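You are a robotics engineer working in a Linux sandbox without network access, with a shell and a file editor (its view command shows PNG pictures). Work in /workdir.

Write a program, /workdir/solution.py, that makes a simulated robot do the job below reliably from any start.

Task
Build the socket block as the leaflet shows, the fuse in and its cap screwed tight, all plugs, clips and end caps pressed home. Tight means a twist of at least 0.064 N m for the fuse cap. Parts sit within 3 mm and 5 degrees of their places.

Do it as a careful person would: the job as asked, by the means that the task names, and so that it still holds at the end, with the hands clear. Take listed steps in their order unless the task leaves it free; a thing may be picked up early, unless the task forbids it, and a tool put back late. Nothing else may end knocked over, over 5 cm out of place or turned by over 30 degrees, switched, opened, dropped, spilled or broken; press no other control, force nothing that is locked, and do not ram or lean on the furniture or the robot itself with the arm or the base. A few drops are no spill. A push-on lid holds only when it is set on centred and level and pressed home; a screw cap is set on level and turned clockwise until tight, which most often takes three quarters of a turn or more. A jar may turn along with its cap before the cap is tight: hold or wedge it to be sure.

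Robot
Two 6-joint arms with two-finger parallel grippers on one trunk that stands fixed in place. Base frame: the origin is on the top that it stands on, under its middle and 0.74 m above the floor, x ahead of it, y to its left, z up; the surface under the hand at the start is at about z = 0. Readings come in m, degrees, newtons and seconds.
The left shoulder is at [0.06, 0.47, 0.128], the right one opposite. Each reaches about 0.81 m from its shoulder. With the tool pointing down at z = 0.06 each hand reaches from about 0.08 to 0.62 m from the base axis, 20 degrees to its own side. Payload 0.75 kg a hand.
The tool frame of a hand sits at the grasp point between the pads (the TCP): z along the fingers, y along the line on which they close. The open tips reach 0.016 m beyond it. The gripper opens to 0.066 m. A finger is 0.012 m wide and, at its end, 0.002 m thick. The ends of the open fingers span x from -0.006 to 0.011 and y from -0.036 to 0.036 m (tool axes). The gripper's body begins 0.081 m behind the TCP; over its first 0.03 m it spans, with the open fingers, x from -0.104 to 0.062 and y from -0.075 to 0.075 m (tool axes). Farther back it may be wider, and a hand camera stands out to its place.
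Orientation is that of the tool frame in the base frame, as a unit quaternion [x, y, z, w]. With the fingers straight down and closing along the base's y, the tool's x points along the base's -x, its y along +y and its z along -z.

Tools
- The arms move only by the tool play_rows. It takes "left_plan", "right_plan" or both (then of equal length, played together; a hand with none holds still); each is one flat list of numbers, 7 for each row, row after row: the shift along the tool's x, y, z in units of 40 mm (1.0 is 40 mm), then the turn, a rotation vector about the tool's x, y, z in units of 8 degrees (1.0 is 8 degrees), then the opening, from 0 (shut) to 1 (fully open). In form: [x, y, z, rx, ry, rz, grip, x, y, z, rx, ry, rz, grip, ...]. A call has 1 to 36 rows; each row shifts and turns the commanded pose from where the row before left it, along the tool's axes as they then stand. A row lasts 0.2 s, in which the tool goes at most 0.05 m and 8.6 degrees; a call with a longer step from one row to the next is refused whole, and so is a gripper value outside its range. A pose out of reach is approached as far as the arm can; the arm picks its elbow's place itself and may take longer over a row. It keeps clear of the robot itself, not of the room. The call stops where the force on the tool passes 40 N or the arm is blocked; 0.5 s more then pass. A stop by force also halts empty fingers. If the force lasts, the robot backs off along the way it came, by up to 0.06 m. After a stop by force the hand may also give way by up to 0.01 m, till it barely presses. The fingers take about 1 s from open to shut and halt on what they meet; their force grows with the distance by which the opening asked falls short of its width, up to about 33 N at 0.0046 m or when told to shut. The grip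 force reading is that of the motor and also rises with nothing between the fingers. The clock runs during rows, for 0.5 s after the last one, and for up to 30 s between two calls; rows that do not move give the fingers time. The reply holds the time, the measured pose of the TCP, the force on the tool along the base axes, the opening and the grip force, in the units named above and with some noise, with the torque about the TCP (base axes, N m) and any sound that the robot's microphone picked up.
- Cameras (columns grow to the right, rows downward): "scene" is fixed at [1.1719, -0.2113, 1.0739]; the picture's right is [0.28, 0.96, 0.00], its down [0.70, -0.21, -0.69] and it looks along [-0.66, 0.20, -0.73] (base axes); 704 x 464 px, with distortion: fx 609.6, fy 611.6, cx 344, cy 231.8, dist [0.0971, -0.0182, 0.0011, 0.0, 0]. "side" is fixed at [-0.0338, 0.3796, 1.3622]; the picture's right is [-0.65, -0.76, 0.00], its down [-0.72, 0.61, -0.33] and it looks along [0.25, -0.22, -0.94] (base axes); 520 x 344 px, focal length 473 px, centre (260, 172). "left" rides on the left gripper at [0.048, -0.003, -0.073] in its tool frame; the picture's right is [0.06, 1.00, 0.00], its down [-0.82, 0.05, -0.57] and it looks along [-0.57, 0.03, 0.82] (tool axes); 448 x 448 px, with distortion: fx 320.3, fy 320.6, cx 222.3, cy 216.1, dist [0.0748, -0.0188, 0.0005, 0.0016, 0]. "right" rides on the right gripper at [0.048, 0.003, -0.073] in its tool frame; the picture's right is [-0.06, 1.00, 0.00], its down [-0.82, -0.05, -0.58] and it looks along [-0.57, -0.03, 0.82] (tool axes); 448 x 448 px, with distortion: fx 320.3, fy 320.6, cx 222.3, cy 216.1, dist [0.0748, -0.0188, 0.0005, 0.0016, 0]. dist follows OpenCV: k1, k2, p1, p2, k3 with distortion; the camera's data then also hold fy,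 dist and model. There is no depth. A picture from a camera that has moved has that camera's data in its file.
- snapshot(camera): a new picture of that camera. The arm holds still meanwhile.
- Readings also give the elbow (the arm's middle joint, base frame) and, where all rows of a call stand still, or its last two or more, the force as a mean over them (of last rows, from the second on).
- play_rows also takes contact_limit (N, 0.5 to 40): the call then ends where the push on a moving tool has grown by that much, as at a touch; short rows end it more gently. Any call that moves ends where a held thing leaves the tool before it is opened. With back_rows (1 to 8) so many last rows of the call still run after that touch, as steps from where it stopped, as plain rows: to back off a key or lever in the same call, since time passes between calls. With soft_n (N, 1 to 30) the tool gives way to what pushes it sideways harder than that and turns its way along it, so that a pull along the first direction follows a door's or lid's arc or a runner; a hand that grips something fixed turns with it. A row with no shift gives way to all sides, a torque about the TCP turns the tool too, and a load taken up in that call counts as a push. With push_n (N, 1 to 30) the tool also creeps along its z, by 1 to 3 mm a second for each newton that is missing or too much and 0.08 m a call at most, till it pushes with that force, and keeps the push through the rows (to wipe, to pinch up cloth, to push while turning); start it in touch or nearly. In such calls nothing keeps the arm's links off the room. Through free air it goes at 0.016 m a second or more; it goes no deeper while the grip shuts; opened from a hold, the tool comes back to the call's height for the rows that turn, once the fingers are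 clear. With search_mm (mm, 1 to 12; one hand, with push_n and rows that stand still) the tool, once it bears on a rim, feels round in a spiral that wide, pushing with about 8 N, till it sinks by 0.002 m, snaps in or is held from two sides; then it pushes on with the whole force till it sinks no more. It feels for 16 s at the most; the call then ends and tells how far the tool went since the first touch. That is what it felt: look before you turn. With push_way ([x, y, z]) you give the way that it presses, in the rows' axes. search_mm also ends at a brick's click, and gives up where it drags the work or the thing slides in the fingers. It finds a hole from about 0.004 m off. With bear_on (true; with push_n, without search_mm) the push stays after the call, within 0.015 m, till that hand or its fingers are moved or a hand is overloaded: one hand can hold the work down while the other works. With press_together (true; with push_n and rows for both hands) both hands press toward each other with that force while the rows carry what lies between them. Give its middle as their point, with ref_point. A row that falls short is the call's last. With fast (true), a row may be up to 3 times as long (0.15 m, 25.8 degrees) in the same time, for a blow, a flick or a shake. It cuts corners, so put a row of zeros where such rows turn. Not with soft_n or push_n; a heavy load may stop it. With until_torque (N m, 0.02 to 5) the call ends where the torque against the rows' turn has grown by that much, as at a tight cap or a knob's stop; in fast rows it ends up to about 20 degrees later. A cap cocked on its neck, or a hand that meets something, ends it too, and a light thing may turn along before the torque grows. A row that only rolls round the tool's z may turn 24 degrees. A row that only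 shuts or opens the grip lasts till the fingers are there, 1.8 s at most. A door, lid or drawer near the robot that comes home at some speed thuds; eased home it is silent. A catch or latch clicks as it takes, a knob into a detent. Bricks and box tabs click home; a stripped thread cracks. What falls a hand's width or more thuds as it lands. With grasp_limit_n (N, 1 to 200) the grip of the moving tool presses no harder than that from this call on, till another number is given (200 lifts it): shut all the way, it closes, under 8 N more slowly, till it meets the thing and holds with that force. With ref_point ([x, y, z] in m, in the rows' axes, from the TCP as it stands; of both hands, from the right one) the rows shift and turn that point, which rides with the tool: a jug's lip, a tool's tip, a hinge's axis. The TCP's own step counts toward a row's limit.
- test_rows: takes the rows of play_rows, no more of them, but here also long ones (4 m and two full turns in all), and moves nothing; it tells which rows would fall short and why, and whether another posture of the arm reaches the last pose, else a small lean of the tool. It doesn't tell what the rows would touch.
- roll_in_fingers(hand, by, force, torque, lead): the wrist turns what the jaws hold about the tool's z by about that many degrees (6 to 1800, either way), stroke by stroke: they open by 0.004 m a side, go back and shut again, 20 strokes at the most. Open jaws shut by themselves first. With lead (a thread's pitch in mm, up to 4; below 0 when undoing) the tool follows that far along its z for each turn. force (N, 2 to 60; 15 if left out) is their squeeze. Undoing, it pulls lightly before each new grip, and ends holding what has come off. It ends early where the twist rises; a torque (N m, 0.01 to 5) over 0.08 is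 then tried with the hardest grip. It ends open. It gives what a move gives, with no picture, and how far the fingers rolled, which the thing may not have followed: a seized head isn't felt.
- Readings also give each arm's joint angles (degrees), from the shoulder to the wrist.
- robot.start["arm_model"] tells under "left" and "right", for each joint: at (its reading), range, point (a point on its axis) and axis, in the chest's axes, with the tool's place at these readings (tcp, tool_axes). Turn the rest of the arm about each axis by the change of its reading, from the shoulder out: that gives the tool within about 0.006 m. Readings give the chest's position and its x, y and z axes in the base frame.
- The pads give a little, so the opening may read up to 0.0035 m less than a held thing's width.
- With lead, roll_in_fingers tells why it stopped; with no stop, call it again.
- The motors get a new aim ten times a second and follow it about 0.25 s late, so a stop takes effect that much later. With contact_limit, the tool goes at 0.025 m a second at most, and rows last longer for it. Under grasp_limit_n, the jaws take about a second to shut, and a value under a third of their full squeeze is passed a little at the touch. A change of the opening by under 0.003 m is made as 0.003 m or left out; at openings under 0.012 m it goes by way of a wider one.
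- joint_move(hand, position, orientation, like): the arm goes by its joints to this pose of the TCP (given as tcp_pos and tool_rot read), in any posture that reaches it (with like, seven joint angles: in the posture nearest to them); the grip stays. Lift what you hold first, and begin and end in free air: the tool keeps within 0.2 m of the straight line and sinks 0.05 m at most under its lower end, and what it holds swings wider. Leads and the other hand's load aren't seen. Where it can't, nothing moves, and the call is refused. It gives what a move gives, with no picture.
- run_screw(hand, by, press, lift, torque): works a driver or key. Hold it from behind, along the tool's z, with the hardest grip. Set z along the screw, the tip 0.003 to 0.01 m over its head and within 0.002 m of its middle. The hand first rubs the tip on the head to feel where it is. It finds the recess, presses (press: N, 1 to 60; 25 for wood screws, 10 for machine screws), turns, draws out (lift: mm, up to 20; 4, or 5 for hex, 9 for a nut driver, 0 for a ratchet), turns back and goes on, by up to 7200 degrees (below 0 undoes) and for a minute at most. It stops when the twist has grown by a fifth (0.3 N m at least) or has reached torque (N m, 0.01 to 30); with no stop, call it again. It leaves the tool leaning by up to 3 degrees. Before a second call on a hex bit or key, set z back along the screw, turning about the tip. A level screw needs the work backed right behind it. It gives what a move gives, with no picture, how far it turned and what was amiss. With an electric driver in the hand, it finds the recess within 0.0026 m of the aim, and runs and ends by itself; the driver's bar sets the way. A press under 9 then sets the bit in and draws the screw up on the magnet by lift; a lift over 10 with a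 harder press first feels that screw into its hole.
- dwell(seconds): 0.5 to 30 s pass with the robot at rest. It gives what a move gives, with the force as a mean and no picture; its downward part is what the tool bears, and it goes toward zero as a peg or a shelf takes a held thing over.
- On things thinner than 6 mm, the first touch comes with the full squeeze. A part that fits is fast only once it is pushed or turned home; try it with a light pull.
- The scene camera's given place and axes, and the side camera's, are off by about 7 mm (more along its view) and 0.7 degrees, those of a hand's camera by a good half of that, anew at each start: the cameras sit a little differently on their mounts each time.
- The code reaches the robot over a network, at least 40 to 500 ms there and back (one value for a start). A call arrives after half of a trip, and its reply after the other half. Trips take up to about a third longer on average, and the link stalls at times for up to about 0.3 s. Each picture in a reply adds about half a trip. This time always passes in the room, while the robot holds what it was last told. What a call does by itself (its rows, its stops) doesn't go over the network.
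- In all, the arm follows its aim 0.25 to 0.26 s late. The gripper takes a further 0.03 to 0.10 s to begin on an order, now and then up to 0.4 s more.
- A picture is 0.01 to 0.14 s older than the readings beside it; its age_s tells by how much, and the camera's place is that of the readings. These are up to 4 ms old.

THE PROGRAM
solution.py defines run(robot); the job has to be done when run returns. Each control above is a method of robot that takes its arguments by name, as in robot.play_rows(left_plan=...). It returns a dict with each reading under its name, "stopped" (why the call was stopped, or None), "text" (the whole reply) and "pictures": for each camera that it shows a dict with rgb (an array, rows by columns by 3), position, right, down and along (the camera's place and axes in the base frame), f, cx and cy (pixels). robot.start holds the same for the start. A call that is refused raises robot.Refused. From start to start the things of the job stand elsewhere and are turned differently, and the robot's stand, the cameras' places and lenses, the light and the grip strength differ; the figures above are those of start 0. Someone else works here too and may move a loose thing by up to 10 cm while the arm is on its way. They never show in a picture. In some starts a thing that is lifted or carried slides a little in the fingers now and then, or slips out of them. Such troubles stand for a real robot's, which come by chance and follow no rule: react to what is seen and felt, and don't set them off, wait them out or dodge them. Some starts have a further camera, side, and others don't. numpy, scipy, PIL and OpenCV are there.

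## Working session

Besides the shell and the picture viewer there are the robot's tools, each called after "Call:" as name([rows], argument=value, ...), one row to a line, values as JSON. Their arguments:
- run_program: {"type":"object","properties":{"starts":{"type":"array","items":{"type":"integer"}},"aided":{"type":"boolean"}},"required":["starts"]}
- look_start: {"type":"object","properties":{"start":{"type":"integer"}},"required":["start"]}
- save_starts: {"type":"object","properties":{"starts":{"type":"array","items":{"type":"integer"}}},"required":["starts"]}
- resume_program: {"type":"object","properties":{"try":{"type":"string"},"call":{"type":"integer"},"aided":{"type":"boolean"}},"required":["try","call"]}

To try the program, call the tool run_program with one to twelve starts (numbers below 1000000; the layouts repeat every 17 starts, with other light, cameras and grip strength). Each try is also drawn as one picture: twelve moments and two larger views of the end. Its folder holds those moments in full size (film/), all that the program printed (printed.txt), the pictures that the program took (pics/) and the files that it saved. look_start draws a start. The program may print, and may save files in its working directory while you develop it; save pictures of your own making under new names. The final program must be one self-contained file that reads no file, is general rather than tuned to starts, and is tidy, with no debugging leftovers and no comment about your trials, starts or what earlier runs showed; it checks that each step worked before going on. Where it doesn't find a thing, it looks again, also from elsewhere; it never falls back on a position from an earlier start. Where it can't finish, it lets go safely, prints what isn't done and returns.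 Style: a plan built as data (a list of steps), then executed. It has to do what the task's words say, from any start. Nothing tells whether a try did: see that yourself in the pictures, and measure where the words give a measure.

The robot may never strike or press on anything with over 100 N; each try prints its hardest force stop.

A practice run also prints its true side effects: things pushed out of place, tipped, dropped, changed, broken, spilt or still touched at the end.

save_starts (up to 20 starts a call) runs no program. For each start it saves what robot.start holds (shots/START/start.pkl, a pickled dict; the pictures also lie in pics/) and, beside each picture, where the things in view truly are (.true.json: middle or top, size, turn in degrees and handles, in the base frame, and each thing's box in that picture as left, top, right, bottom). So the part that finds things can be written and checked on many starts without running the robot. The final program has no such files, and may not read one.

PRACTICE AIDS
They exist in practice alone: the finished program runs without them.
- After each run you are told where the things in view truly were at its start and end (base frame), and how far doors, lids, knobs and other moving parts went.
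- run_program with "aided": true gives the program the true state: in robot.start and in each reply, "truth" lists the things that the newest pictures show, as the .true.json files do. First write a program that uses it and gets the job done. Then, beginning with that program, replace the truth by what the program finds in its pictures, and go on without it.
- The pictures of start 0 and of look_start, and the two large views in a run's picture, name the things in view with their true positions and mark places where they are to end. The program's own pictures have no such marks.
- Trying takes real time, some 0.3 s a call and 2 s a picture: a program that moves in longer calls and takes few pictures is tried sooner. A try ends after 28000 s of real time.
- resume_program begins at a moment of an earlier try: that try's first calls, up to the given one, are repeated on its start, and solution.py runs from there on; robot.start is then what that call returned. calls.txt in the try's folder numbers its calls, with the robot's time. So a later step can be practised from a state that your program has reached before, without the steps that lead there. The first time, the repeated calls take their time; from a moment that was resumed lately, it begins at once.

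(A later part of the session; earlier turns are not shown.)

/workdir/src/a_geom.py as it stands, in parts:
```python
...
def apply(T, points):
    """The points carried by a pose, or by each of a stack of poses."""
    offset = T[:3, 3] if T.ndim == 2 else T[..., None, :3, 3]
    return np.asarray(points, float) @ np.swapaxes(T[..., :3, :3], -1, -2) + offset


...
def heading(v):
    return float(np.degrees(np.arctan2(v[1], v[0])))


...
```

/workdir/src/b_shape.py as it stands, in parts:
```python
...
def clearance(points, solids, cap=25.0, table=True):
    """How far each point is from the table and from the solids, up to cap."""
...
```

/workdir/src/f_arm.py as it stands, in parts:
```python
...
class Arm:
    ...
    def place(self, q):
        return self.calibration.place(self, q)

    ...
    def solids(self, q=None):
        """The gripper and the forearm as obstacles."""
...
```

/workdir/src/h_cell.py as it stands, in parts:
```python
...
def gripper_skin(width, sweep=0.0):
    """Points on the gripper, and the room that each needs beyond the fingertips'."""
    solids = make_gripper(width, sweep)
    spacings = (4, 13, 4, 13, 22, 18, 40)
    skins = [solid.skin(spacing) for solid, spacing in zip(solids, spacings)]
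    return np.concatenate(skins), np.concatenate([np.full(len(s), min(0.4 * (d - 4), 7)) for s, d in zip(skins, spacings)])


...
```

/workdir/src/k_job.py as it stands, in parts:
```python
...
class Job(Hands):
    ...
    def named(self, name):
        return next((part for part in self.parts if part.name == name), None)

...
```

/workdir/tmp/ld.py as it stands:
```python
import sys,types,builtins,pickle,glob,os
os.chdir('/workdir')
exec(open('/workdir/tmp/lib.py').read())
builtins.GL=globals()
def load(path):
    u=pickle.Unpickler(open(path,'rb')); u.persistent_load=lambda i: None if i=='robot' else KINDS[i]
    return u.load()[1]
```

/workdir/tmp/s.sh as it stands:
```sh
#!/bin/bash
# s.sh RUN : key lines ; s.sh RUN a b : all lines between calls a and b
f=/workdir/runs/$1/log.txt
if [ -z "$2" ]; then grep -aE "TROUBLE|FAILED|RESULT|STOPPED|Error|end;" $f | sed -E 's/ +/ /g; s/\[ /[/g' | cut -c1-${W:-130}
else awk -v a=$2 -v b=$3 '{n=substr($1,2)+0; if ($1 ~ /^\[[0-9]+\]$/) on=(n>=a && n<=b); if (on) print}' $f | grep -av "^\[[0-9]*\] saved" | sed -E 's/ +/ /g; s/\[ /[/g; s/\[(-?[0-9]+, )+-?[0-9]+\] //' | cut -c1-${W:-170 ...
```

View /workdir/tmp/a.png

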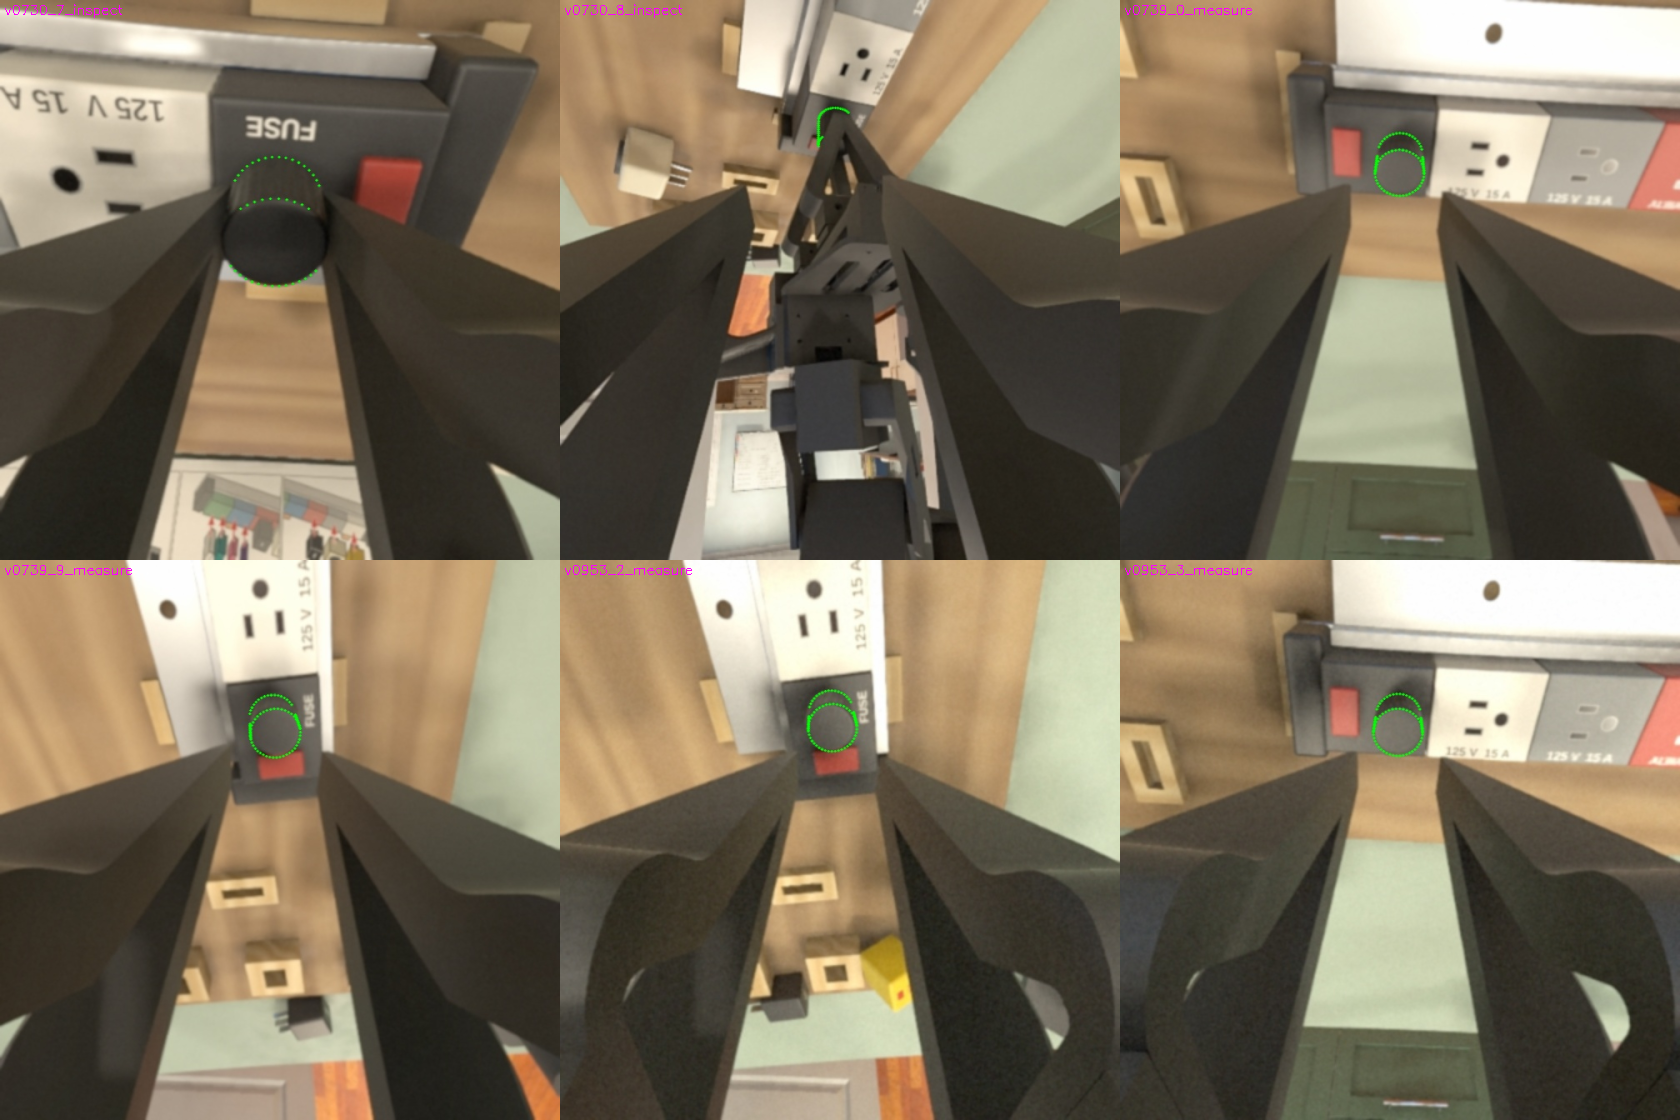

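```bash
cd /workdir; W=150 tmp/s.sh 021_start0 | tail -32; W=150 tmp/s.sh 021_start10 | tail -30
```

```text
[1044] FAILED clip
[1087] RESULT outlet tester True [-0.09 0.56 0.63 0.26 0.18 0.14]
[1144] TROUBLE the plug timer does not go home
[1253] TROUBLE the plug timer finds no way into its place
[1351] TROUBLE the plug timer finds no way into its place
[1434] TROUBLE the plug timer finds no way into its place
[1435] FAILED plug timer
[1575] TROUBLE the phone charger finds no way into its place
[1680] TROUBLE the phone charger finds no way into its place
[1774] TROUBLE the phone charger finds no way into its place
[1867] TROUBLE the phone charger finds no way into its place
[1868] FAILED phone charger
[1889] TROUBLE the left camera finds no place to look from
[1891] TROUBLE the left camera finds no place to look from
[1893] TROUBLE the left camera finds no place to look from
[1895] TROUBLE the left camera finds no place to look from
[1896] FAILED purple stick
[1916] TROUBLE the left camera finds no place to look from
[1918] TROUBLE the left camera finds no place to look from
[1920] TROUBLE the left camera finds no place to look from
[1922] TROUBLE the left camera finds no place to look from
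[1923] FAILED pink stick
[1944] TROUBLE the right hand did not get the teal stick
[2105] TROUBLE the teal stick finds no way into its place
[2200] STOPPED left stopped in row 2 (left hand): the force on the tool passed its limit at 40 N (the readings are from after the stop); the commanded
[2211] RESULT teal stick False [-1.67 31.65 -23.98 6.03 -0.22 0.41]
[2320] TROUBLE the white stick finds no way into its place
[2413] TROUBLE the white stick finds no way into its place
[2510] TROUBLE the white stick finds no way into its place
[2615] TROUBLE the white stick finds no way into its place
[2616] FAILED white stick
[2622] end; robot time 3397.5 cpu 163
[534] RESULT data module [-0.36 0.62 0.01 -0.03 -0.06 -0.22]
[586] RESULT end cap True [0.01 0.54 0.9 -0.48 0.09 -0.15]
[652] TROUBLE the fuse is no longer where it was
[661] TROUBLE no way to take the fuse to its place
[669] TROUBLE no way to take the fuse to its place
[677] TROUBLE no way to take the fuse to its place
[677] FAILED fuse
[739] RESULT fuse cap [0.34 1.6 1.99 -7.2 -0.53 159.86]
[790] RESULT clip True [-0.62 0.25 -0.13 0.52 0.95 0.02]
[842] RESULT clip True [-0.54 0.01 0.39 -0.81 -0.69 0.18]
[923] RESULT outlet tester True [-0.66 1.18 0.46 0.38 -0.34 -0.37]
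[972] STOPPED right stopped in row 2 (right hand): the force on the tool passed its limit at 40 N (the readings are from after the stop); the commande
[983] RESULT plug timer True [-0.52 -5.12 6.08 0.4 0.08 0.52]
[1134] TROUBLE the phone charger finds no way into its place
[1261] TROUBLE the phone charger finds no way into its place
[1383] TROUBLE the phone charger does not go home
[1470] STOPPED right stopped in row 2 (right hand): the force on the tool passed its limit at 40 N (the readings are from after the stop); the command
[1473] TROUBLE the phone charger does not go home
[1474] FAILED phone charger
[1610] TROUBLE the purple stick finds no way into its place
[1717] TROUBLE the purple stick finds no way into its place
[1832] TROUBLE the purple stick finds no way into its place
[1947] TROUBLE the purple stick finds no way into its place
[1948] FAILED purple stick
[2080] TROUBLE the pink stick finds no way into its place
[2196] TROUBLE the pink stick finds no way into its place
[2307] TROUBLE the pink stick finds no way into its place
[2416] TROUBLE the pink stick finds no way into its place
[2417] FAILED pink stick
[2420] end; robot time 3184.2 cpu 155
```

```bash
cd /workdir; W=170 tmp/s.sh 021_start10 1474 1560 | cut -c1-175; ls runs/021_start10/v15*; W=170 tmp/s.sh 021_start0 2212 2250 | grep -a "measure\|inspect"
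```

```text
[1474] FAILED phone charger
[1479] === step 15 purple stick t 2327.2 19:11:21
[1484] measure charger module [-0.31 -0.19 0.03 -0.01 -0.06 0.33] <fill 0.46 edges 0.50/211 q 1.46 lead 0> at [0.15 -71.49 38.15] -89.8 rail [-0.88 -0.69 -0.11]
[1488] confirm purple stick [0.15 -0.03 -0.14 0.31 0.09 0.91] <fill 0.75 edges 0.94/40 q 2.63 lead 14>
[1488] plan purple stick 0.0 [('pick', 'right', 0), ('fit', 'right', 0)]
[1490] before grasp purple stick [-0.09 -0.08 0.1 -0.13 -0.1 -0.1 ] <fill 0.78 edges 0.96/30 q 2.70 lead 0> <cam 0.83/307 ok 1.7>
[1492] at grasp purple stick [0.08 0.72 0.36 0.41 -0.18 -0.37] sweep 7.0 width 32.0
[1493] closed 16.8 of 17.6 [-0.27 1.31 1.95 0.31 -0.11 0.09]
[1495] inspect 1 purple stick [1.87 -0.17 0.38 0.01 0.05 0.01] share 0.89 of 34 width 16.8 <cam 0.84/283 ok 1.7>
[1495] plan purple stick 0.0 [('fit', 'right', 1)]
[1499] inspect 2 purple stick [1.75 -0.25 0.44 -0.02 -0.36 0.04] share 0.78 of 64 width 16.8 <cam 0.85/170 ok 0.8> <cam 0.81/181 ok 0.8>
[1499] measure charger module [0.05 0.18 0.04 0. 0. 0.31] <fill 0.52 edges 0.63/145 q 1.78 lead 0> at [0.32 -71.37 38.19] -89.5 rail [-1. -0.63 -0.12]
[1506] hover [0. 0.] [-0.42 -0.29 2.55 -0.18 0.15 -0.36]
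[1507] feel 0 [0.05 0.5 -0.05 0.47 -0.13 0.03] [7.6, 13.7, 10.2] 
[1508] feel 2 [-0.05 0.4 -0.05 0.47 -0.13 0.03] [-8.0, -13.3, 2.4] 
[1509] feel 4 [-0.03 0.62 -0.11 0.31 -0.3 0.11] [-1.3, -2.8, 9.3] 
[1510] feel 7 [-0.03 0.62 -0.11 0.31 -0.3 0.11] [-2.7, -2.4, 11.7] 
[1517] hover [0. -0.4] [-0.62 0.1 1.53 -0.03 0.17 -0.02]
[1518] feel 0 [0.16 0.61 0.26 0.3 -0.14 0.02] [7.5, 14.2, 6.0] 
[1519] feel 2 [0.05 0.6 0.15 0.47 -0.13 0.03] [0.2, 1.9, 8.8] 
[1520] feel 4 [0.05 0.6 0.15 0.47 -0.13 0.03] [-0.5, 1.4, 10.2] 
[1521] feel 7 [0.06 0.61 0.17 0.39 -0.22 0.03] [-4.0, -6.3, 9.0] 
[1525] hover [0. -0.6] [-0. -0.9 0.79 -0.19 -0. -0.01]
[1526] feel 0 [0.29 -0.51 0.06 -0.11 0.09 -0. ] [7.1, 12.1, 7.5] 
[1527] feel 2 [0.48 -0.51 0.16 0.13 0.02 0.01] [7.7, 13.7, 1.6] 
[1528] feel 4 [0.27 -0.7 -0.02 0.39 -0.22 0.04] [7.0, 12.9, 15.1] 
[1529] feel 7 [0.18 -0.7 -0.01 0.22 -0.22 0.11] [-6.3, -10.6, 4.1] 
[1533] hover [-0.6 -0.4] [-0.91 -0.58 2.17 0.06 -0.07 0.16]
[1534] feel 0 [-0.61 -0.41 0.16 -0.11 0.08 -0. ] [2.5, 3.2, 13.1] 
[1535] feel 2 [-0.51 -0.51 0.26 -0.11 0.08 -0. ] [5.8, 10.4, 4.5] 
[1536] feel 4 [-0.71 -0.9 0.29 0.15 -0.15 -0.05] [-0.4, -1.0, 0.8] 
[1537] feel 7 [-0.79 -0.99 0.01 -0.26 -0.09 0. ] [-9.8, -14.9, 7.2] 
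[1541] hover [0.8 -0.2] [0.97 -0.22 1.62 0.03 0.25 0.05]
[1542] feel 0 [0.77 -0.52 0.13 0.2 0.1 0.01] [8.1, 12.9, 9.6] 
[1543] feel 2 [0.68 -0.82 0.05 0.04 0.09 0.08] [-5.0, -9.7, 4.9] 
[1544] feel 4 [0.68 -0.59 0. -0.01 -0.16 -0.23] [-8.9, -15.6, 7.7] 
[1545] feel 7 [0.69 -0.6 -0.01 -0.1 -0.08 -0.08] [-8.9, -14.3, 9.3] 
[1551] hover [-0.8 0.2] [-0.92 0.3 1.24 0.05 0.09 -0.01]
[1552] feel 0 [-0.92 0.41 -0.14 0.06 -0.07 0.01] [3.0, 6.4, 10.3] 
[1553] feel 2 [-0.93 0.4 -0.25 0.22 -0.07 0.1 ] [7.2, 11.4, 18.0] 
[1554] feel 4 [-0.93 0.42 -0.23 0.16 -0.16 -0.3 ] [-2.7, -3.0, 11.1] 
[1555] feel 7 [-1.03 0.42 -0.22 0.23 -0.23 0.11] [-7.3, -9.5, 11.0] 
[2215] measure data module [0.03 -1.18 0.17 0.02 -0.07 -0.34] <fill 0.07 edges 0.52/204 q 1.11 lead 0> at [-0.04 -126.56 38.14] -89.5 rail [-0.54 -0.59 -0.09]
[2229] inspect 1 white stick [0.48 0.07 -0.49 -0.07 -0.7 0.04] share 0.92 of 32 width 9.9 <cam 0.82/126 ok 0.5>
[2233] inspect 2 white stick [0.34 0.1 -0.27 -0.06 -0.41 -0.01] share 0.89 of 66 width 9.9 <cam 0.73/314 ok 0.7> <cam 0.83/238 ok 0.5>
[2233] measure data module [0.69 -1.34 -0.07 0.01 0.02 -0.51] <fill 0.05 edges 0.55/178 q 1.15 lead 0> at [0.41 -126.76 37.9 ] -89.6 rail [-0.48 -0.54 -0.03]ls: cannot access 'runs/021_start10/v15*': No such file or directory
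```

```bash
cd /workdir; for r in 021_start10; do W=150 tmp/s.sh $r 560 990 | grep -a "hover\|feel\|push\|pressed\|seen\|RESULT" | cut -c1-110; done
```

```text
[572] hover [0. 0.] [0.47 -0.65 1.59 0.06 0.19 0.01]
[573] feel 0 [0.56 -0.64 -0.19 -0.01 0.11 0.02] [1.5, -2.9, 6.8] 
[574] feel 2 [-0.44 -0.84 -3.57 -0.32 0.11 -0.04] [-2.5, -5.6, 2.1] 
[575] push 9 [-1.36 -160.44 49.52] [1.6, 1.7, 12.8] 
[576] push 12 [-1.15 -160.74 48.63] [0.6, -0.1, 18.0] snap
[577] pressed end cap True [0.05 -1.17 0.36 -0.55 0.03 0.06]
[579] seen [0.07 0.33 0.64 -0.99 -0.05 0.49]
[586] RESULT end cap True [0.01 0.54 0.9 -0.48 0.09 -0.15]
[730] seen [0.34 -0.65 1.11 -0.18 1.6 -0.14]
[739] RESULT fuse cap [0.34 1.6 1.99 -7.2 -0.53 159.86]
[776] hover [0. 0.] [-0.52 0.44 1.47 0.05 0.26 0.05]
[777] feel 0 [0.38 0.8 -1.96 0.38 0.04 0.03] [1.8, -2.8, 4.7] 
[778] feel 2 [0.47 0.9 -3.05 0.38 0.04 0.02] [3.8, -3.9, 1.8] 
[779] push 9 [49.95 75.68 41.62] [3.0, -5.6, 10.8] 
[780] push 12 [50.55 75.43 40.47] [4.3, -6.0, 18.4] snap
[781] pressed clip True [1.15 -0.11 -1.57 0.7 -0.41 -0.15]
[783] seen [0.81 0.09 -1.53 0.61 -0.1 -0.14]
[790] RESULT clip True [-0.62 0.25 -0.13 0.52 0.95 0.02]
[828] hover [0. 0.] [0.26 0.06 2.49 -0.01 -0.09 0.23]
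[829] feel 0 [-0.16 -0.53 -0.54 0.06 0.03 -0.24] [-1.5, 2.0, 1.7] 
[830] feel 2 [-0.86 0.09 -3.49 0.18 0.26 -0.25] [2.1, -3.8, -1.4] 
[831] push 9 [44.65 -73.76 43.81] [3.3, -2.2, 11.9] 
[832] push 12 [44.92 -73.91 42.68] [13.0, -18.4, 18.2] snap
[833] pressed clip True [-0.99 0.45 0.28 -0.89 1.09 0. ]
[835] seen [-0.79 0.58 0.5 -0.9 0.59 0. ]
[842] RESULT clip True [-0.54 0.01 0.39 -0.81 -0.69 0.18]
[905] hover [0. 0.] [-0.16 0.03 1.98 0.16 -0.03 -0.08]
[906] feel 0 [-0.37 0.44 -0.42 0.16 -0.02 -0.11] [1.7, -3.0, 4.8] 
[907] feel 2 [-0.48 0.98 -3.63 0.27 0.1 -0.02] [0.8, -0.3, 4.8] 
[908] feel 4 [-0.62 1.18 -6.81 0.15 -0. -0.18] [1.9, -4.3, 6.7] 
[909] push 9 [3.32 77.71 105.14] [3.2, -6.6, 9.4] 
[910] push 12 [2.91 77.35 102.73] [3.3, -6.3, 15.1] 
[911] push 15 [3.01 77.62 100.49] [5.5, -9.2, 20.1] 
[912] push 18 [2.47 77.22 97.78] [4.3, -9.8, 20.4] 
[913] push 21 [2.84 77.47 95.86] [7.8, -13.8, 28.7] snap
[914] pressed outlet tester True [-0.68 1.26 0.24 -0.02 -1.12 -0.25]
[916] seen [-0.46 1.4 0.25 -0.09 -0.19 -0.24]
[923] RESULT outlet tester True [-0.66 1.18 0.46 0.38 -0.34 -0.37]
[962] hover [0. 0.] [0.15 0.14 1.58 -0.08 -0.12 -0.27]
[963] feel 0 [0.13 0.63 0.25 0.07 -0.16 0.07] [0.3, 3.1, 0.9] 
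[964] feel 2 [-0.56 -1.15 -3.57 -0.19 0.06 0.29] [8.4, 15.1, 3.3] 
[965] feel 4 [-0.37 -0.74 -5.81 -0.26 -0.16 0.04] [1.3, 3.2, 6.8] 
[966] feel 7 [-0.46 -1.28 -10.75 -0.58 -0.37 0.38] [2.4, 8.1, 8.5] 
[967] push 9 [-1.95 23.32 96.3 ] [8.8, 19.3, 14.3] 
[968] push 12 [-2.91 23.17 96.28] [8.6, 20.5, 18.4] 
[969] push 15 [-3.44 22.16 96.16] [2.0, 9.8, 15.4] 
[970] push 18 [-3.89 20.85 95.55] [6.8, 19.7, 20.3] 
[971] push 21 [-4.25 18.74 94.72] [10.9, 25.7, 24.7] pop
[973] pressed plug timer True [-2.04 -8.14 4.46 -3.22 -5.64 0.97]
[975] seen [-1.98 -5.38 6.3 0.06 -4.78 0.6 ]
[983] RESULT plug timer True [-0.52 -5.12 6.08 0.4 0.08 0.52]
```

```bash
cd /workdir; export OMP_NUM_THREADS=1; cat > tmp/c1.py <<'E'
exec(open('/workdir/tmp/ld.py').read())
np.set_printoptions(precision=2,suppress=True,linewidth=170)
for run,s,a,b in (('021_start10','s13',962,972),('021_start0','s12',1125,1144)):
    job=load(f'runs/{run}/{s}.pkl')
    tr=pickle.load(open(f'runs/{run}/trace.pkl','rb'))
    tester=job.named('outlet tester'); print('tester',tester.T[:3,3],heading(tester.T[:3,0]))
    for r in tr:
        if a<=r['call']<=b:
            arm=job.arms[r['hand']=='right']; T=arm.place(r['q'])
            pts,pad=gripper_skin(round(r['w']))
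            c=clearance(apply(T,pts),tester.solids(),25,False)
            print(r['call'],r['hand'],T[:3,3],'y',T[:3,1],'z',T[:3,2],'w',r['w'],'clear',c.min().round(1),pts[c.argmin()],r['F'])
E
python3 tmp/c1.py; ls runs/021_start10/*.jpg | tail -3;  ls runs/021_start10/*.jpg | wc -l
```

```text
tester [-1.14 77.78 79.57] -0.3705780424715554
962 right [ -0.85  25.44 111.61] y [-1.    0.   -0.01] z [ 0.01  0.26 -0.96] w 40.9 clear 25.0 [ -2.5 -20.5  16. ] [2.7, 3.9, -0.7]
963 right [ -0.87  25.92 110.28] y [-1.   -0.01 -0.01] z [ 0.01  0.27 -0.96] w 40.9 clear 25.0 [ -2.5 -20.5  16. ] [0.3, 3.1, 0.9]
964 right [ -1.56  24.15 106.46] y [-1.   -0.01 -0.01] z [ 0.01  0.26 -0.97] w 40.9 clear 25.0 [ -2.5 -20.5  16. ] [8.4, 15.1, 3.3]
965 right [ -1.37  24.56 104.22] y [-1.   -0.01 -0.01] z [ 0.01  0.26 -0.97] w 40.9 clear 25.0 [ -2.5 -20.5  16. ] [1.3, 3.2, 6.8]
966 right [-1.46 24.02 99.28] y [-1.   -0.01 -0.02] z [ 0.01  0.26 -0.97] w 40.9 clear 25.0 [ -2.5 -20.5  16. ] [2.4, 8.1, 8.5]
967 right [-1.94 23.32 96.3 ] y [-1.   -0.01 -0.03] z [ 0.02  0.25 -0.97] w 40.9 clear 25.0 [ -2.5 -20.5  16. ] [8.8, 19.3, 14.3]
968 right [-2.9  23.18 96.28] y [-1.   -0.02 -0.04] z [ 0.03  0.24 -0.97] w 40.9 clear 25.0 [ -2.5 -20.5  16. ] [8.6, 20.5, 18.4]
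969 right [-3.43 22.16 96.15] y [-1.   -0.02 -0.06] z [ 0.05  0.23 -0.97] w 41.300000000000004 clear 25.0 [ -2.5 -20.5  16. ] [2.0, 9.8, 15.4]
970 right [-3.88 20.86 95.55] y [-1.   -0.02 -0.08] z [ 0.07  0.22 -0.97] w 41.300000000000004 clear 25.0 [ -2.5 -20.5  16. ] [6.8, 19.7, 20.3]
971 right [-4.24 18.74 94.72] y [-0.99 -0.02 -0.1 ] z [ 0.09  0.22 -0.97] w 41.300000000000004 clear 25.0 [ -2.5 -20.5  16. ] [10.9, 25.7, 24.7]
972 right [-4.62 18.   94.87] y [-0.99 -0.02 -0.11] z [ 0.1   0.21 -0.97] w 41.300000000000004 clear 25.0 [ -2.5 -20.5  16. ] [-7.8, -14.5, -2.6]
tester [-1.13 77.59 79.91] 0.2116409830292635
1125 right [  0.2   26.38 116.76] y [-1.   -0.01 -0.01] z [ 0.    0.27 -0.96] w 40.9 clear 25.0 [ -2.5 -20.5  16. ] [0.9, 2.5, 2.9]
1126 right [ -0.1   24.81 113.1 ] y [-1.   -0.01 -0.  ] z [ 0.    0.26 -0.97] w 40.9 clear 25.0 [ -2.5 -20.5  16. ] [6.1, 11.0, -2.2]
1127 right [ -0.18  24.5  113.23] y [-1. -0. -0.] z [ 0.    0.26 -0.97] w 40.9 clear 25.0 [ -2.5 -20.5  16. ] [6.9, 12.9, -1.9]
1128 right [ -1.09  23.71 113.68] y [-1.   -0.01 -0.  ] z [-0.    0.26 -0.96] w 40.9 clear 25.0 [ -2.5 -20.5  16. ] [10.3, 18.5, 1.4]
1129 right [ -0.23  23.49 117.43] y [-1.   -0.01 -0.01] z [ 0.    0.26 -0.96] w 40.9 clear 25.0 [ -2.5 -20.5  16. ] [-4.5, -9.2, -0.3]
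1130 right [  0.87  25.33 113.  ] y [-1.   -0.01 -0.01] z [ 0.    0.26 -0.96] w 40.9 clear 25.0 [ -2.5 -20.5  16. ] [-0.2, -0.7, 1.7]
1131 right [ -1.3   24.09 112.28] y [-1.   -0.01  0.  ] z [-0.    0.26 -0.97] w 40.9 clear 25.0 [ -2.5 -20.5  16. ] [10.2, 17.6, 0.0]
1132 right [ -0.42  24.35 111.9 ] y [-1.   -0.01 -0.  ] z [ 0.    0.26 -0.96] w 40.9 clear 25.0 [ -2.5 -20.5  16. ] [10.7, 18.2, 1.6]
1133 right [ -0.31  23.67 110.65] y [-1.   -0.01 -0.01] z [ 0.01  0.26 -0.97] w 40.9 clear 25.0 [ -2.5 -20.5  16. ] [-2.0, -2.9, 1.9]
1134 right [ -0.73  23.33 105.72] y [-1.   -0.01 -0.01] z [ 0.01  0.26 -0.97] w 40.9 clear 25.0 [ -2.5 -20.5  16. ] [-6.5, -11.8, -0.5]
1135 right [ -1.04  21.57 101.04] y [-1.   -0.01 -0.02] z [ 0.02  0.24 -0.97] w 40.9 clear 25.0 [ -2.5 -20.5  16. ] [6.5, 15.6, 12.4]
1136 right [ -1.76  20.92 100.92] y [-1.   -0.01 -0.03] z [ 0.03  0.23 -0.97] w 40.9 clear 25.0 [ -2.5 -20.5  16. ] [5.3, 14.8, 14.6]
1137 right [ -2.36  18.8  100.62] y [-1.   -0.01 -0.05] z [ 0.04  0.22 -0.97] w 40.9 clear 25.0 [ -2.5 -20.5  16. ] [2.3, 10.7, 15.9]
1138 right [ -2.84  16.66 100.46] y [-1.   -0.01 -0.06] z [ 0.06  0.21 -0.98] w 41.2 clear 25.0 [ -2.5 -20.5  16. ] [3.2, 10.1, 19.1]
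1139 right [-3.33 13.53 99.98] y [-1.   -0.01 -0.08] z [ 0.07  0.2  -0.98] w 41.2 clear 25.0 [ -2.5 -20.5  16. ] [1.4, 7.7, 20.7]
1140 right [-3.51  9.73 99.41] y [-1.    0.   -0.09] z [ 0.09  0.19 -0.98] w 41.2 clear 25.0 [ -2.5 -20.5  16. ] [9.4, 22.1, 27.2]
1141 right [-3.9   6.68 99.2 ] y [-0.99  0.   -0.1 ] z [ 0.1   0.18 -0.98] w 41.2 clear 25.0 [ -2.5 -20.5  16. ] [9.7, 23.0, 29.1]
1142 right [-4.4   6.7  99.61] y [-0.99  0.   -0.1 ] z [ 0.1   0.18 -0.98] w 41.2 clear 25.0 [ -2.5 -20.5  16. ] [-2.3, -4.5, -5.2]
runs/021_start10/v2313_6_inspect.jpg
runs/021_start10/v2313_7_measure.jpg
runs/021_start10/v2313_8_measure.jpg
279
```

```bash
cd /workdir; W=150 tmp/s.sh 021_start10 983 1475 | grep -a "plan\|measure\|TROUBLE\|pressed\|seen\|push" | cut -c1-170;  W=150 tmp/s.sh 021_start10 1360 1383 | grep -a "hover\|feel" | tail -8; for r in 021_start7 021_start0; do W=150 tmp/s.sh $r 0 1150 | grep -a -B2 -A8 "push 9" | grep -a "feel\|push\|pressed" | cut -c1-100 | tail -32; done
```

```text
[983] measure plug timer [1.46 0.25 -0.22 0.32 4.86 -0.06] <fill 0.29 edges 0.84/190 q 1.96 lead 0> at [-0.6 21.46 81.44] 0.7 rail [-0.67 0.08 0.08]
[987] measure red outlet [-0.41 2.09 -0.04 -0.02 -0.02 0.47] <fill 0.56 edges 0.52/190 q 1.61 lead 0> at [-0.32 -20.79 38.38] -89.6 rail [-0.78 0.01 0
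[992] plan phone charger 5.2 [('pick', 'left', 1), ('pass', 'left', 42), ('fit', 'right', 0)]
[1000] plan phone charger 4.2 [('pass', 'left', 42), ('fit', 'right', 0)]
[1013] plan phone charger 0.2 [('fit', 'right', 0)]
[1017] measure red outlet [-0.08 -0.08 -0.02 0.01 -0. 0.26] <fill 0.65 edges 0.55/71 q 1.76 lead 0> at [-0.12 -20.62 38.37] -89.3 rail [-1.03 -0.24 0.
[1134] TROUBLE the phone charger finds no way into its place
[1135] plan phone charger 0.1 [('fit', 'right', 1)]
[1140] measure red outlet [0.26 -0.49 -0.01 0.01 0.01 0. ] <fill 0.70 edges 0.49/68 q 1.67 lead 0> at [0.17 -20.97 38.36] -89.3 rail [-1.09 -0.38 0.1 
[1261] TROUBLE the phone charger finds no way into its place
[1262] plan phone charger 0.1 [('fit', 'right', 5)]
[1267] measure red outlet [0.04 0.92 -0.13 0.04 0. 0. ] <fill 0.62 edges 0.57/82 q 1.75 lead 0> at [0.08 -19.87 38.23] -89.3 rail [-0.97 -0.55 0.12]
[1374] push 9 [-2.11 -18.65 105.87] [0.9, 4.1, 13.1] 
[1375] push 12 [-2.58 -18.49 105.52] [1.8, 8.9, 17.9] 
[1376] push 15 [-3.23 -18.61 105.22] [1.4, 8.9, 18.8] 
[1377] push 18 [-4.08 -18.95 105.09] [2.8, 11.3, 20.5] 
[1378] push 21 [-4.13 -20.58 103.92] [4.2, 14.0, 22.8] 
[1379] push 24 [-4.24 -22.85 102.08] [5.7, 13.4, 25.5] 
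[1380] push 26 [-4.19 -25.04 99.42] [3.1, 12.3, 26.3] 
[1381] pressed phone charger False [-1.92 -9.66 6.89 -3.87 -4.32 0.76]
[1383] seen [-1.8 -7.34 9.77 0.1 -3.53 0.47]
[1383] TROUBLE the phone charger does not go home
[1384] plan phone charger 0.1 [('fit', 'right', 6)]
[1389] measure red outlet [0.25 0.78 -0.06 0. 0.02 -0.51] <fill 0.41 edges 0.50/98 q 1.40 lead 0> at [0.44 -19.01 38.17] -89.8 rail [-1.08 -0.64 0.12]
[1464] push 9 [-2.69 -18.29 102.94] [6.4, 14.4, 15.5] 
[1465] push 12 [-3.59 -18.53 102.69] [8.4, 21.2, 20.5] 
[1466] push 15 [-4.18 -19.06 102.65] [8.5, 20.2, 21.9] 
[1467] push 18 [-4.57 -19.43 102.53] [8.5, 19.9, 25.1] 
[1468] push 21 [-4.95 -19.77 102.36] [6.2, 15.9, 26.2] 
[1469] push 24 [-5.33 -20.73 101.39] [6.3, 16.9, 28.5] 
[1471] pressed phone charger False [-3.24 -8.03 10.16 -1.3 -3.7 -0.42]
[1473] seen [-3.3 -5.69 12.25 -4.54 -4. -0.03]
[1473] TROUBLE the phone charger does not go home
[1364] feel 2 [-0.86 -0.98 -1.05 0.16 -0.07 0.02] [7.8, 14.8, 9.2] 
[1365] feel 4 [-1.07 -0.26 -1.42 0.25 -0.32 0.18] [-3.1, -0.9, 9.7] 
[1366] feel 7 [-1.08 -0.26 -1.52 0.27 -0.3 -0.06] [-2.6, 1.2, 12.2] 
[1367] feel 10 [-1.45 -0.02 -1.62 0.04 -0.74 0.15] [-3.1, 0.7, 13.8] 
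[1368] feel 13 [-1.45 -0.02 -1.62 0.04 -0.75 0.31] [-3.6, 1.8, 16.8] 
[1371] hover [-0.4 -1.4] [-0.45 -1.47 0.65 0.08 0.02 -0.16]
[1372] feel 0 [-0.23 -1.43 -5.35 -0.5 0.24 -0.13] [2.1, 2.5, 6.6] 
[1373] feel 2 [-0.26 -1.83 -6.52 -0.25 0.02 -0.19] [9.1, 16.0, 3.4] 
[69] feel 0 [-0.27 -0.19 -1.64 0.11 -0.06 -0.23] [-0.5, 1.6, 1.1] 
[70] feel 2 [-0.57 -0.14 -3.29 0.11 0.17 0.12] [2.3, -2.7, 3.8] 
[71] push 9 [1.3 160.31 47.99] [6.2, -5.7, 9.5] snap
[72] pressed end cap True [-0.9 0.07 0.54 0.12 0.27 0.25]
[863] feel 2 [-0.49 1.07 -1.98 0.12 0.04 -0.08] [-2.9, 5.6, 4.4] 
[864] feel 4 [0.35 -0.03 -4.98 0.01 0.04 -0.07] [1.0, 0.9, 3.6] 
[865] push 9 [50.76 76.03 37.26] [9.5, -13.2, 14.8] 
[866] push 12 [51.1 75.71 36.56] [10.3, -12.0, 17.8] snap
[867] pressed clip True [0.48 0.3 -0.94 -0.44 0.13 0.44]
[938] feel 2 [-0.31 -0.43 -1.87 0.05 0.06 -0.07] [-9.4, -11.6, 6.0] 
[939] feel 4 [1.02 -0.04 -3.26 0.16 -0.07 -0.08] [-1.4, -3.5, 12.4] 
[940] push 9 [50.93 -74.55 34.72] [7.6, 8.0, 15.3] snap
[941] pressed clip True [1.36 -0.51 -1.44 0.27 0.14 -0.12]
[1085] feel 0 [0.09 -0.64 0.16 0.19 -0.28 -0.08] [7.7, 16.0, 8.1] 
[1086] feel 2 [-0.01 -1.09 -7.53 -0.62 0.01 0.28] [-7.9, -15.5, 1.0] 
[1087] push 9 [-1.52 72.37 106.2 ] [1.9, 5.8, 11.7] 
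[1088] push 12 [-1.93 69.89 102.19] [6.6, 14.1, 20.1] 
[1089] push 15 [-2.23 68. 99.81] [9.5, 18.9, 23.1] 
[1090] push 18 [-2.53 67.29 99.6 ] [10.6, 22.1, 29.2] 
[1092] pressed outlet tester False [-0.84 -10.36 1.27 -1.8 -1.51 0.7 ]
[103] feel 0 [0.32 -0.45 -0.18 -0.38 -0.37 0.03] [1.2, -1.5, 4.1] 
[104] feel 2 [-0.3 0.23 -2.9 0.08 0.08 0.03] [-5.2, 5.7, -0.3] 
[105] push 9 [2.15 160.51 47.19] [3.1, -2.2, 12.2] snap
[106] pressed end cap True [-0.48 0.29 0.64 -0.03 0.31 0.04]
[990] feel 2 [-0.45 0.69 -1.81 0.16 0.1 -0.01] [-5.8, 7.9, 6.1] 
[991] feel 4 [0.38 0.12 -6.24 0.04 -0.14 0.01] [2.7, -3.4, 5.0] 
[992] push 9 [48.15 75.62 40. ] [1.9, -1.2, 13.5] snap
[993] pressed clip True [0.75 -0.06 -1.27 -0.3 -0.25 0.03]
[1035] feel 0 [-0.14 0.13 -0.65 -0.07 0.08 -0.02] [1.4, -4.1, 3.9] 
[1036] feel 2 [0.26 0.13 -4.53 0.02 0.07 0.23] [1.6, -2.0, 2.2] 
[1037] push 9 [45.5 -74.28 41.24] [9.4, -16.4, 15.0] snap
[1038] pressed clip True [0.63 0.14 0.99 -0.72 0.89 0.72]
[1072] feel 0 [-1.07 0.81 -1.85 0.05 -0.07 -0.11] [0.1, -1.8, 4.4] 
[1073] feel 2 [-0.98 0.3 -5.97 0.4 0.27 0.12] [-6.5, 10.0, 1.0] 
[1074] push 9 [-6.36 78.06 108.36] [3.8, -4.3, 10.8] 
[1075] push 12 [-6.76 78.46 105.35] [-0.8, 0.4, 13.1] 
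[1076] push 15 [-7.05 78.57 102.02] [4.8, -7.4, 18.5] 
[1077] push 18 [-7.54 78.57 99.62] [7.9, -9.7, 26.3] snap
[1078] pressed outlet tester True [-2.61 1.74 0.59 0.3 0.14 0.06]
[1133] feel 2 [0.45 -0.95 -1.78 -0.15 -0.25 0.01] [-2.0, -2.9, 1.9] 
[1134] feel 4 [0.02 -1.29 -6.71 -0.47 -0.43 0.09] [-6.5, -11.8, -0.5] 
[1135] push 9 [-0.99 21.57 101.02] [6.5, 15.6, 12.4] 
[1136] push 12 [-1.71 20.93 100.9 ] [5.3, 14.8, 14.6] 
[1137] push 15 [-2.32 18.8 100.6 ] [2.3, 10.7, 15.9] 
[1138] push 18 [-2.8 16.67 100.44] [3.2, 10.1, 19.1] 
[1139] push 21 [-3.29 13.54 99.96] [1.4, 7.7, 20.7] 
[1140] push 24 [-3.47 9.73 99.4 ] [9.4, 22.1, 27.2] 
[1141] push 26 [-3.86 6.68 99.18] [9.7, 23.0, 29.1] 
[1142] pressed plug timer False [-1.84 -19.51 6.66 -5.04 -5.77 -0.98]
```

```bash
cd /workdir; W=170 tmp/s.sh 021_start3 338 425 | cut -c1-150
```

```text
[344] measure white outlet [-0.01 -0.08 -0.33 0.14 0.03 -0. ] <fill -0.14 edges 0.93/219 q 1.73 lead 0> at [0.09 76.08 37.92] -90.2 rail [-0.82 0.99 -
[344] RESULT white outlet [0.09 0.27 -0.08 -0.04 -0.03 -0.02]
[344] === step 3 grey outlet t 579.2 18:54:24
[349] confirm grey outlet [0.2 -0. -0.98 -0.12 -0.89 0.02] <fill 0.88 edges 0.85/246 q 2.57 lead 80>
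[349] plan grey outlet 2.0 [('pick', 'right', 1), ('fit', 'right', 0)]
[351] before grasp grey outlet [0.03 -0.26 0.65 0.09 -0.11 0.21] <fill 0.67 edges 0.84/173 q 2.35 lead 0> <cam 0.91/285 ok 1.2>
[354] at grasp grey outlet [0.18 -0.07 0.22 0.02 0.01 0.07] sweep 7.0 width 56.0
[355] closed 41.0 of 41.6 [0.19 -0.07 0.61 -0.04 0.11 0.07]
[357] inspect 1 grey outlet [0.57 0.11 -0.23 0.25 1.33 -0.22] share 0.74 of 216 width 41.0 <cam 0.93/245 ok 0.7>
[357] plan grey outlet 1.4 [('fit', 'right', 0)]
[359] inspect 1 grey outlet [0.53 0.09 -0.29 0.21 1.14 -0.09] share 0.72 of 216 width 41.0 <cam 0.90/348 ok 0.8>
[364] lowered grey outlet [0.45 1.15 -0.13 0.11 -0. 0.14]
[368] regrasp <fill 0.75 edges 0.75/224 q 2.26 lead 0> [0.03 -0. 0.12 0. -0.02 0. ] width 41.0 rail [-0.74 0.91 0.01]
[371] on pad 0.0 [0.31 -2.76 -0.2 0.19 -0.08 0.16]
[372] slide to -169.1 0.0 0.5 [-1.14 1.09 -0.23 -0.04 -0.1 -0.14] [-4.0, -9.9, -0.4]
[373] slide to -164.1 0.0 1 [-1.44 -0.9 -0.12 0.04 -0.17 -0.46] [-2.1, -10.4, -0.8]
[374] slide to -140.0 0 1.0 [-1.15 1.18 0.14 0.3 -0.19 0.06] [-3.9, -10.7, 0.8]
[375] slide to -113.7 0 1.0 [-0.96 1.32 -0.02 0.32 -0.11 -0.04] [-5.0, -10.8, -1.3]
[376] slide to -87.3 0 1.0 [-1.04 2.73 0.04 0.42 0.05 -0.06] [-5.8, -12.3, 1.1]
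[377] slide to -59.4 0 1.0 [-0.91 1.41 0.08 0.35 0.2 -0.06] [-6.0, -13.8, -0.9]
[378] slide to -32.9 0 1.0 [-1.21 1.12 0.19 0.28 -0.29 -0.12] [-5.7, -16.1, -1.2]
[379] slide to -9.6 0 1.0 [-1.36 1.88 0.01 0.04 -0.32 0. ] [-6.5, -17.5, -2.7]
[380] slide to -9.6 0 1.0 [-0.46 0.67 0.19 -0.12 -0.32 0. ] [7.4, 15.7, -0.9]
[381] slide to -9.6 0 1.7 [-0.47 -0.53 0.26 -0.28 -0.32 0. ] [5.8, 20.0, 4.1]
[382] slide to -9.6 0 2.4 [-1.22 4.38 0.33 0.85 -0.17 -0.01] [-5.5, -19.2, 0.9]
[383] slide to -9.6 0 3.0999999999999996 [1.03 -3.23 0.19 -0.85 -0.24 0.02] [4.1, 19.7, 0.3]
[384] slide to -9.6 0 3.0999999999999996 [-1.02 3.39 0.29 0.45 0.08 -0. ] [-3.8, -18.4, -3.5]
[385] slide to -9.6 0 3.0999999999999996 [0.92 -3.23 0.47 -0.93 -0.32 0.02] [-4.8, 1.8, -2.6]
[386] slide to -9.6 0 3.0999999999999996 [-1.13 3.59 0.46 0.29 -0.08 0. ] [-3.8, -19.3, -3.5]
[387] slide to -9.6 0 3.0999999999999996 [0.52 -1.64 0.33 -0.45 -0.64 0.01] [5.0, 19.0, 0.1]
[388] slide to -9.6 0 3.0999999999999996 [-1.11 6.59 0.34 0.85 -0.16 0.08] [-5.2, -21.2, -2.0]
[389] slide to -9.6 0 3.8 [1.22 -4.14 0.25 -1.09 -0.32 0.1 ] [4.6, 22.0, -1.8]
[390] slide to -9.6 0 3.8 [-1.12 3.98 0.3 0.61 -0.08 -0.01] [-3.4, -21.7, -2.8]
[391] slide to -9.6 0 3.8 [1.12 -4.03 0.34 -1.25 -0.16 0.03] [5.0, 22.1, -2.6]
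[392] slide to -9.6 0 3.8 [-3.63 4.64 5.81 0.53 0.34 -0.47] [-5.0, -21.0, -11.7]
[393] slide to -9.6 0 3.8 [5.24 -3.14 5.45 -1.01 -0.91 1.03] [-0.3, 9.5, -5.4]
[394] slide to -9.6 0 3.8 [-4.44 5.84 5.53 0.77 0.1 -0.64] [5.9, -0.4, -5.7]
[402] recapture <cam 0.66/516 ok 2.1> [4.42 2.37 -0.05 0. 0.01 2.05]
[402] measure grey outlet [0.08 0.2 -0.09 -0.09 -0.02 -0.84] <fill 0.12 edges 0.51/263 q 1.14 lead 0> at [-4.19 -3.12 43.49] -91.6 rail [-0.89 0.91 -0
[402] direct 1.2013636 left
[404] recapture <cam 0.55/554 ok 2.4> [-0.77 -0.93 -0. 0.02 0.01 -2.32]
[404] before grasp grey outlet [0.05 0.8 -0.45 0.05 1.08 0.51] <fill 0.06 edges 0.62/181 q 1.30 lead 0> <cam 0.40/564 UNTRUSTED 1.7>
[408] at grasp grey outlet [0.11 0.49 -0.36 0.02 0.12 0.52] sweep 7.0 width 56.0
[409] closed 41.0 of 41.6 [-2.95 -0.1 -0.34 -0.07 0.36 0.35]
[410] slide to 22.4 0 1.0 [-1.09 -1.51 5.07 -0.56 -0.54 -0.25] [6.3, -15.4, 3.2]
[411] slide to 26.0 0 1.0 [-0.94 -3.09 4.61 -0.98 -0.3 0.23] [1.7, -9.0, 15.0]
[412] slide to 26.0 0 1.0 [-0.8 -1.69 4.33 -0.81 -0.29 0.15] [-3.3, -0.9, 10.6]
[413] slide to 26.0 0 1.7 [-0.36 -0.38 4.3 -0.42 -0.02 -0.18] [-7.2, 4.5, 5.9]
[414] slide to 26.0 0 2.4 [-0.35 -0.27 4.2 -0.34 -0.11 -0.18] [-1.1, -7.6, 15.6]
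[421] measure grey outlet [0.95 0.17 -0.26 -0.08 -0.01 -0.29] <fill 0.19 edges 0.64/264 q 1.47 lead 0> at [0.57 26.35 42.47] -90.3 rail [-1.07 0.64 -0
[421] RESULT grey outlet [0.57 0.35 4.47 -0.17 -0.04 -0.04]
[421] === step 4 red outlet t 699.4 18:55:25
```

```bash
cd /workdir; W=150 tmp/s.sh 021_start6 | head -40; W=170 tmp/s.sh 021_start6 48 86 | cut -c1-170 | head -30; grep -a "recapture" runs/021_start6/log.txt | cut -c1-120 | head
```

```text
[54] STOPPED left left hand out of reach, approached as far as the arm can
[55] STOPPED left left hand out of reach, approached as far as the arm can
[56] STOPPED left left hand out of reach, approached as far as the arm can
[58] TROUBLE the left hand did not get the end cap
[67] STOPPED left left hand out of reach, approached as far as the arm can
[68] STOPPED left left hand out of reach, approached as far as the arm can
[69] STOPPED left left hand out of reach, approached as far as the arm can
[71] TROUBLE the left hand did not get the end cap
[78] STOPPED left left hand out of reach, approached as far as the arm can
[78] TROUBLE the left arm met something
[85] STOPPED left left hand out of reach, approached as far as the arm can
[85] TROUBLE the left arm met something
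[86] FAILED end cap
[189] RESULT switch module [-0.19 4.61 0.01 0.65 0.88 -0.14]
[293] RESULT white outlet [-0.17 3.51 0.11 0.05 -0.8 -0.14]
[306] STOPPED right stopped in row 4 (right hand): the held thing left the tool; the commanded pose is now the measured one
[307] TROUBLE the grey outlet slipped out of the right hand
[528] RESULT grey outlet [-0.75 -2.33 -0.68 -1.17 0.09 0.07]
[583] TROUBLE the red outlet is no longer where it was
[590] TROUBLE the red outlet is no longer where it was
[597] TROUBLE the red outlet is no longer where it was
[604] TROUBLE the red outlet is no longer where it was
[605] FAILED red outlet
[606] end; robot time 977.0 cpu 80
[51] confirm end cap [0.16 -0.19 0.04 -0. -0. -0.18] <fill 0.81 edges 0.82/162 q 2.45 lead 42>
[51] plan end cap 10.3 [('pick', 'left', 0), ('put', 'left', 0), ('pick', 'right', 0), ('pass', 'right', 42), ('fit', 'left', 0)]
[53] before grasp end cap [0.11 -0.16 0.15 -0.01 0.09 0.12] <fill 0.89 edges 0.94/98 q 2.76 lead 0> <cam 0.90/374 ok 1.3>
[54] STOPPED left left hand out of reach, approached as far as the arm can
[55] STOPPED left left hand out of reach, approached as far as the arm can
[56] STOPPED left left hand out of reach, approached as far as the arm can
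[56] BLOCKED left [0.78 -3.47 -37.37 -0.35 -0.11 0.3 ] [-0.3, -0.4, 3.9]
[57] at grasp end cap [0.76 -3.68 -54.87 -0.35 -0.11 0.3 ] sweep 4.199999999999999 width 66.1
[58] TROUBLE the left hand did not get the end cap
[64] confirm end cap [0.09 -0.07 -0.02 0. 0. 0.06] <fill 0.80 edges 0.81/162 q 2.41 lead 40>
[64] plan end cap 10.7 [('pick', 'left', 0), ('put', 'left', 0), ('pick', 'right', 0), ('pass', 'right', 42), ('fit', 'left', 0)]
[66] before grasp end cap [0.3 -0.43 0.32 -0.02 -0.29 0.09] <fill 0.80 edges 0.84/118 q 2.47 lead 0> <cam 0.76/38 ok 0.1>
[67] STOPPED left left hand out of reach, approached as far as the arm can
[68] STOPPED left left hand out of reach, approached as far as the arm can
[69] STOPPED left left hand out of reach, approached as far as the arm can
[69] BLOCKED left [0.83 -1.3 -35.27 -0.19 -0.32 0.36] [0.8, 1.1, 4.6]
[70] at grasp end cap [1.24 -1.44 -52.54 -0.07 -0.42 0.36] sweep 4.199999999999999 width 66.1
[71] TROUBLE the left hand did not get the end cap
[77] confirm end cap [-0.07 -0.03 0.04 0. -0. -0.07] <fill 0.81 edges 0.80/163 q 2.41 lead 39>
[77] plan end cap 12.7 [('pick', 'left', 15), ('pass', 'left', 39), ('pass', 'right', 40), ('fit', 'left', 0)]
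[78] STOPPED left left hand out of reach, approached as far as the arm can
[78] TROUBLE the left arm met something
[84] confirm end cap [0.09 0.02 -0.03 -0. 0. 0.09] <fill 0.81 edges 0.84/164 q 2.50 lead 49>
[84] plan end cap 12.7 [('pick', 'left', 15), ('pass', 'left', 39), ('pass', 'right', 40), ('fit', 'left', 0)]
[85] STOPPED left left hand out of reach, approached as far as the arm can
[85] TROUBLE the left arm met something
[86] FAILED end cap
[579] recapture <cam 0.51/555 ok 4.5> [  5.41 -30.11  -0.25  -0.1    0.05   1.83]
[581] recapture <cam 0.43/503 UNTRUSTED 0.9> [ 2.23 -6.6  -0.06  0.   -0.   -0.35]
[583] recapture <cam 0.45/605 UNTRUSTED 5.8> [  2.03 -42.79  -0.2   -0.02   0.06   1.91]
[586] recapture <cam 0.50/543 ok 4.3> [  5.45 -29.48  -0.17  -0.08   0.05   1.77]
[588] recapture <cam 0.41/486 UNTRUSTED 0.6> [ 2.42 -3.6   0.    0.    0.01 -0.17]
[590] recapture <cam 0.43/607 UNTRUSTED 5.7> [  2.14 -42.69  -0.12  -0.03   0.04   1.59]
[593] recapture <cam 0.52/546 ok 4.3> [  5.38 -29.6   -0.13  -0.07   0.05   1.78]
[595] recapture <cam 0.43/484 UNTRUSTED 0.5> [ 1.48  1.67 -0.02  0.   -0.01  0.48]
[597] recapture <cam 0.43/610 UNTRUSTED 5.7> [  2.08 -42.96  -0.21  -0.02   0.05   1.67]
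[600] recapture <cam 0.52/540 ok 2.8> [  5.49 -12.62  -0.17  -0.07   0.04   1.85]
```

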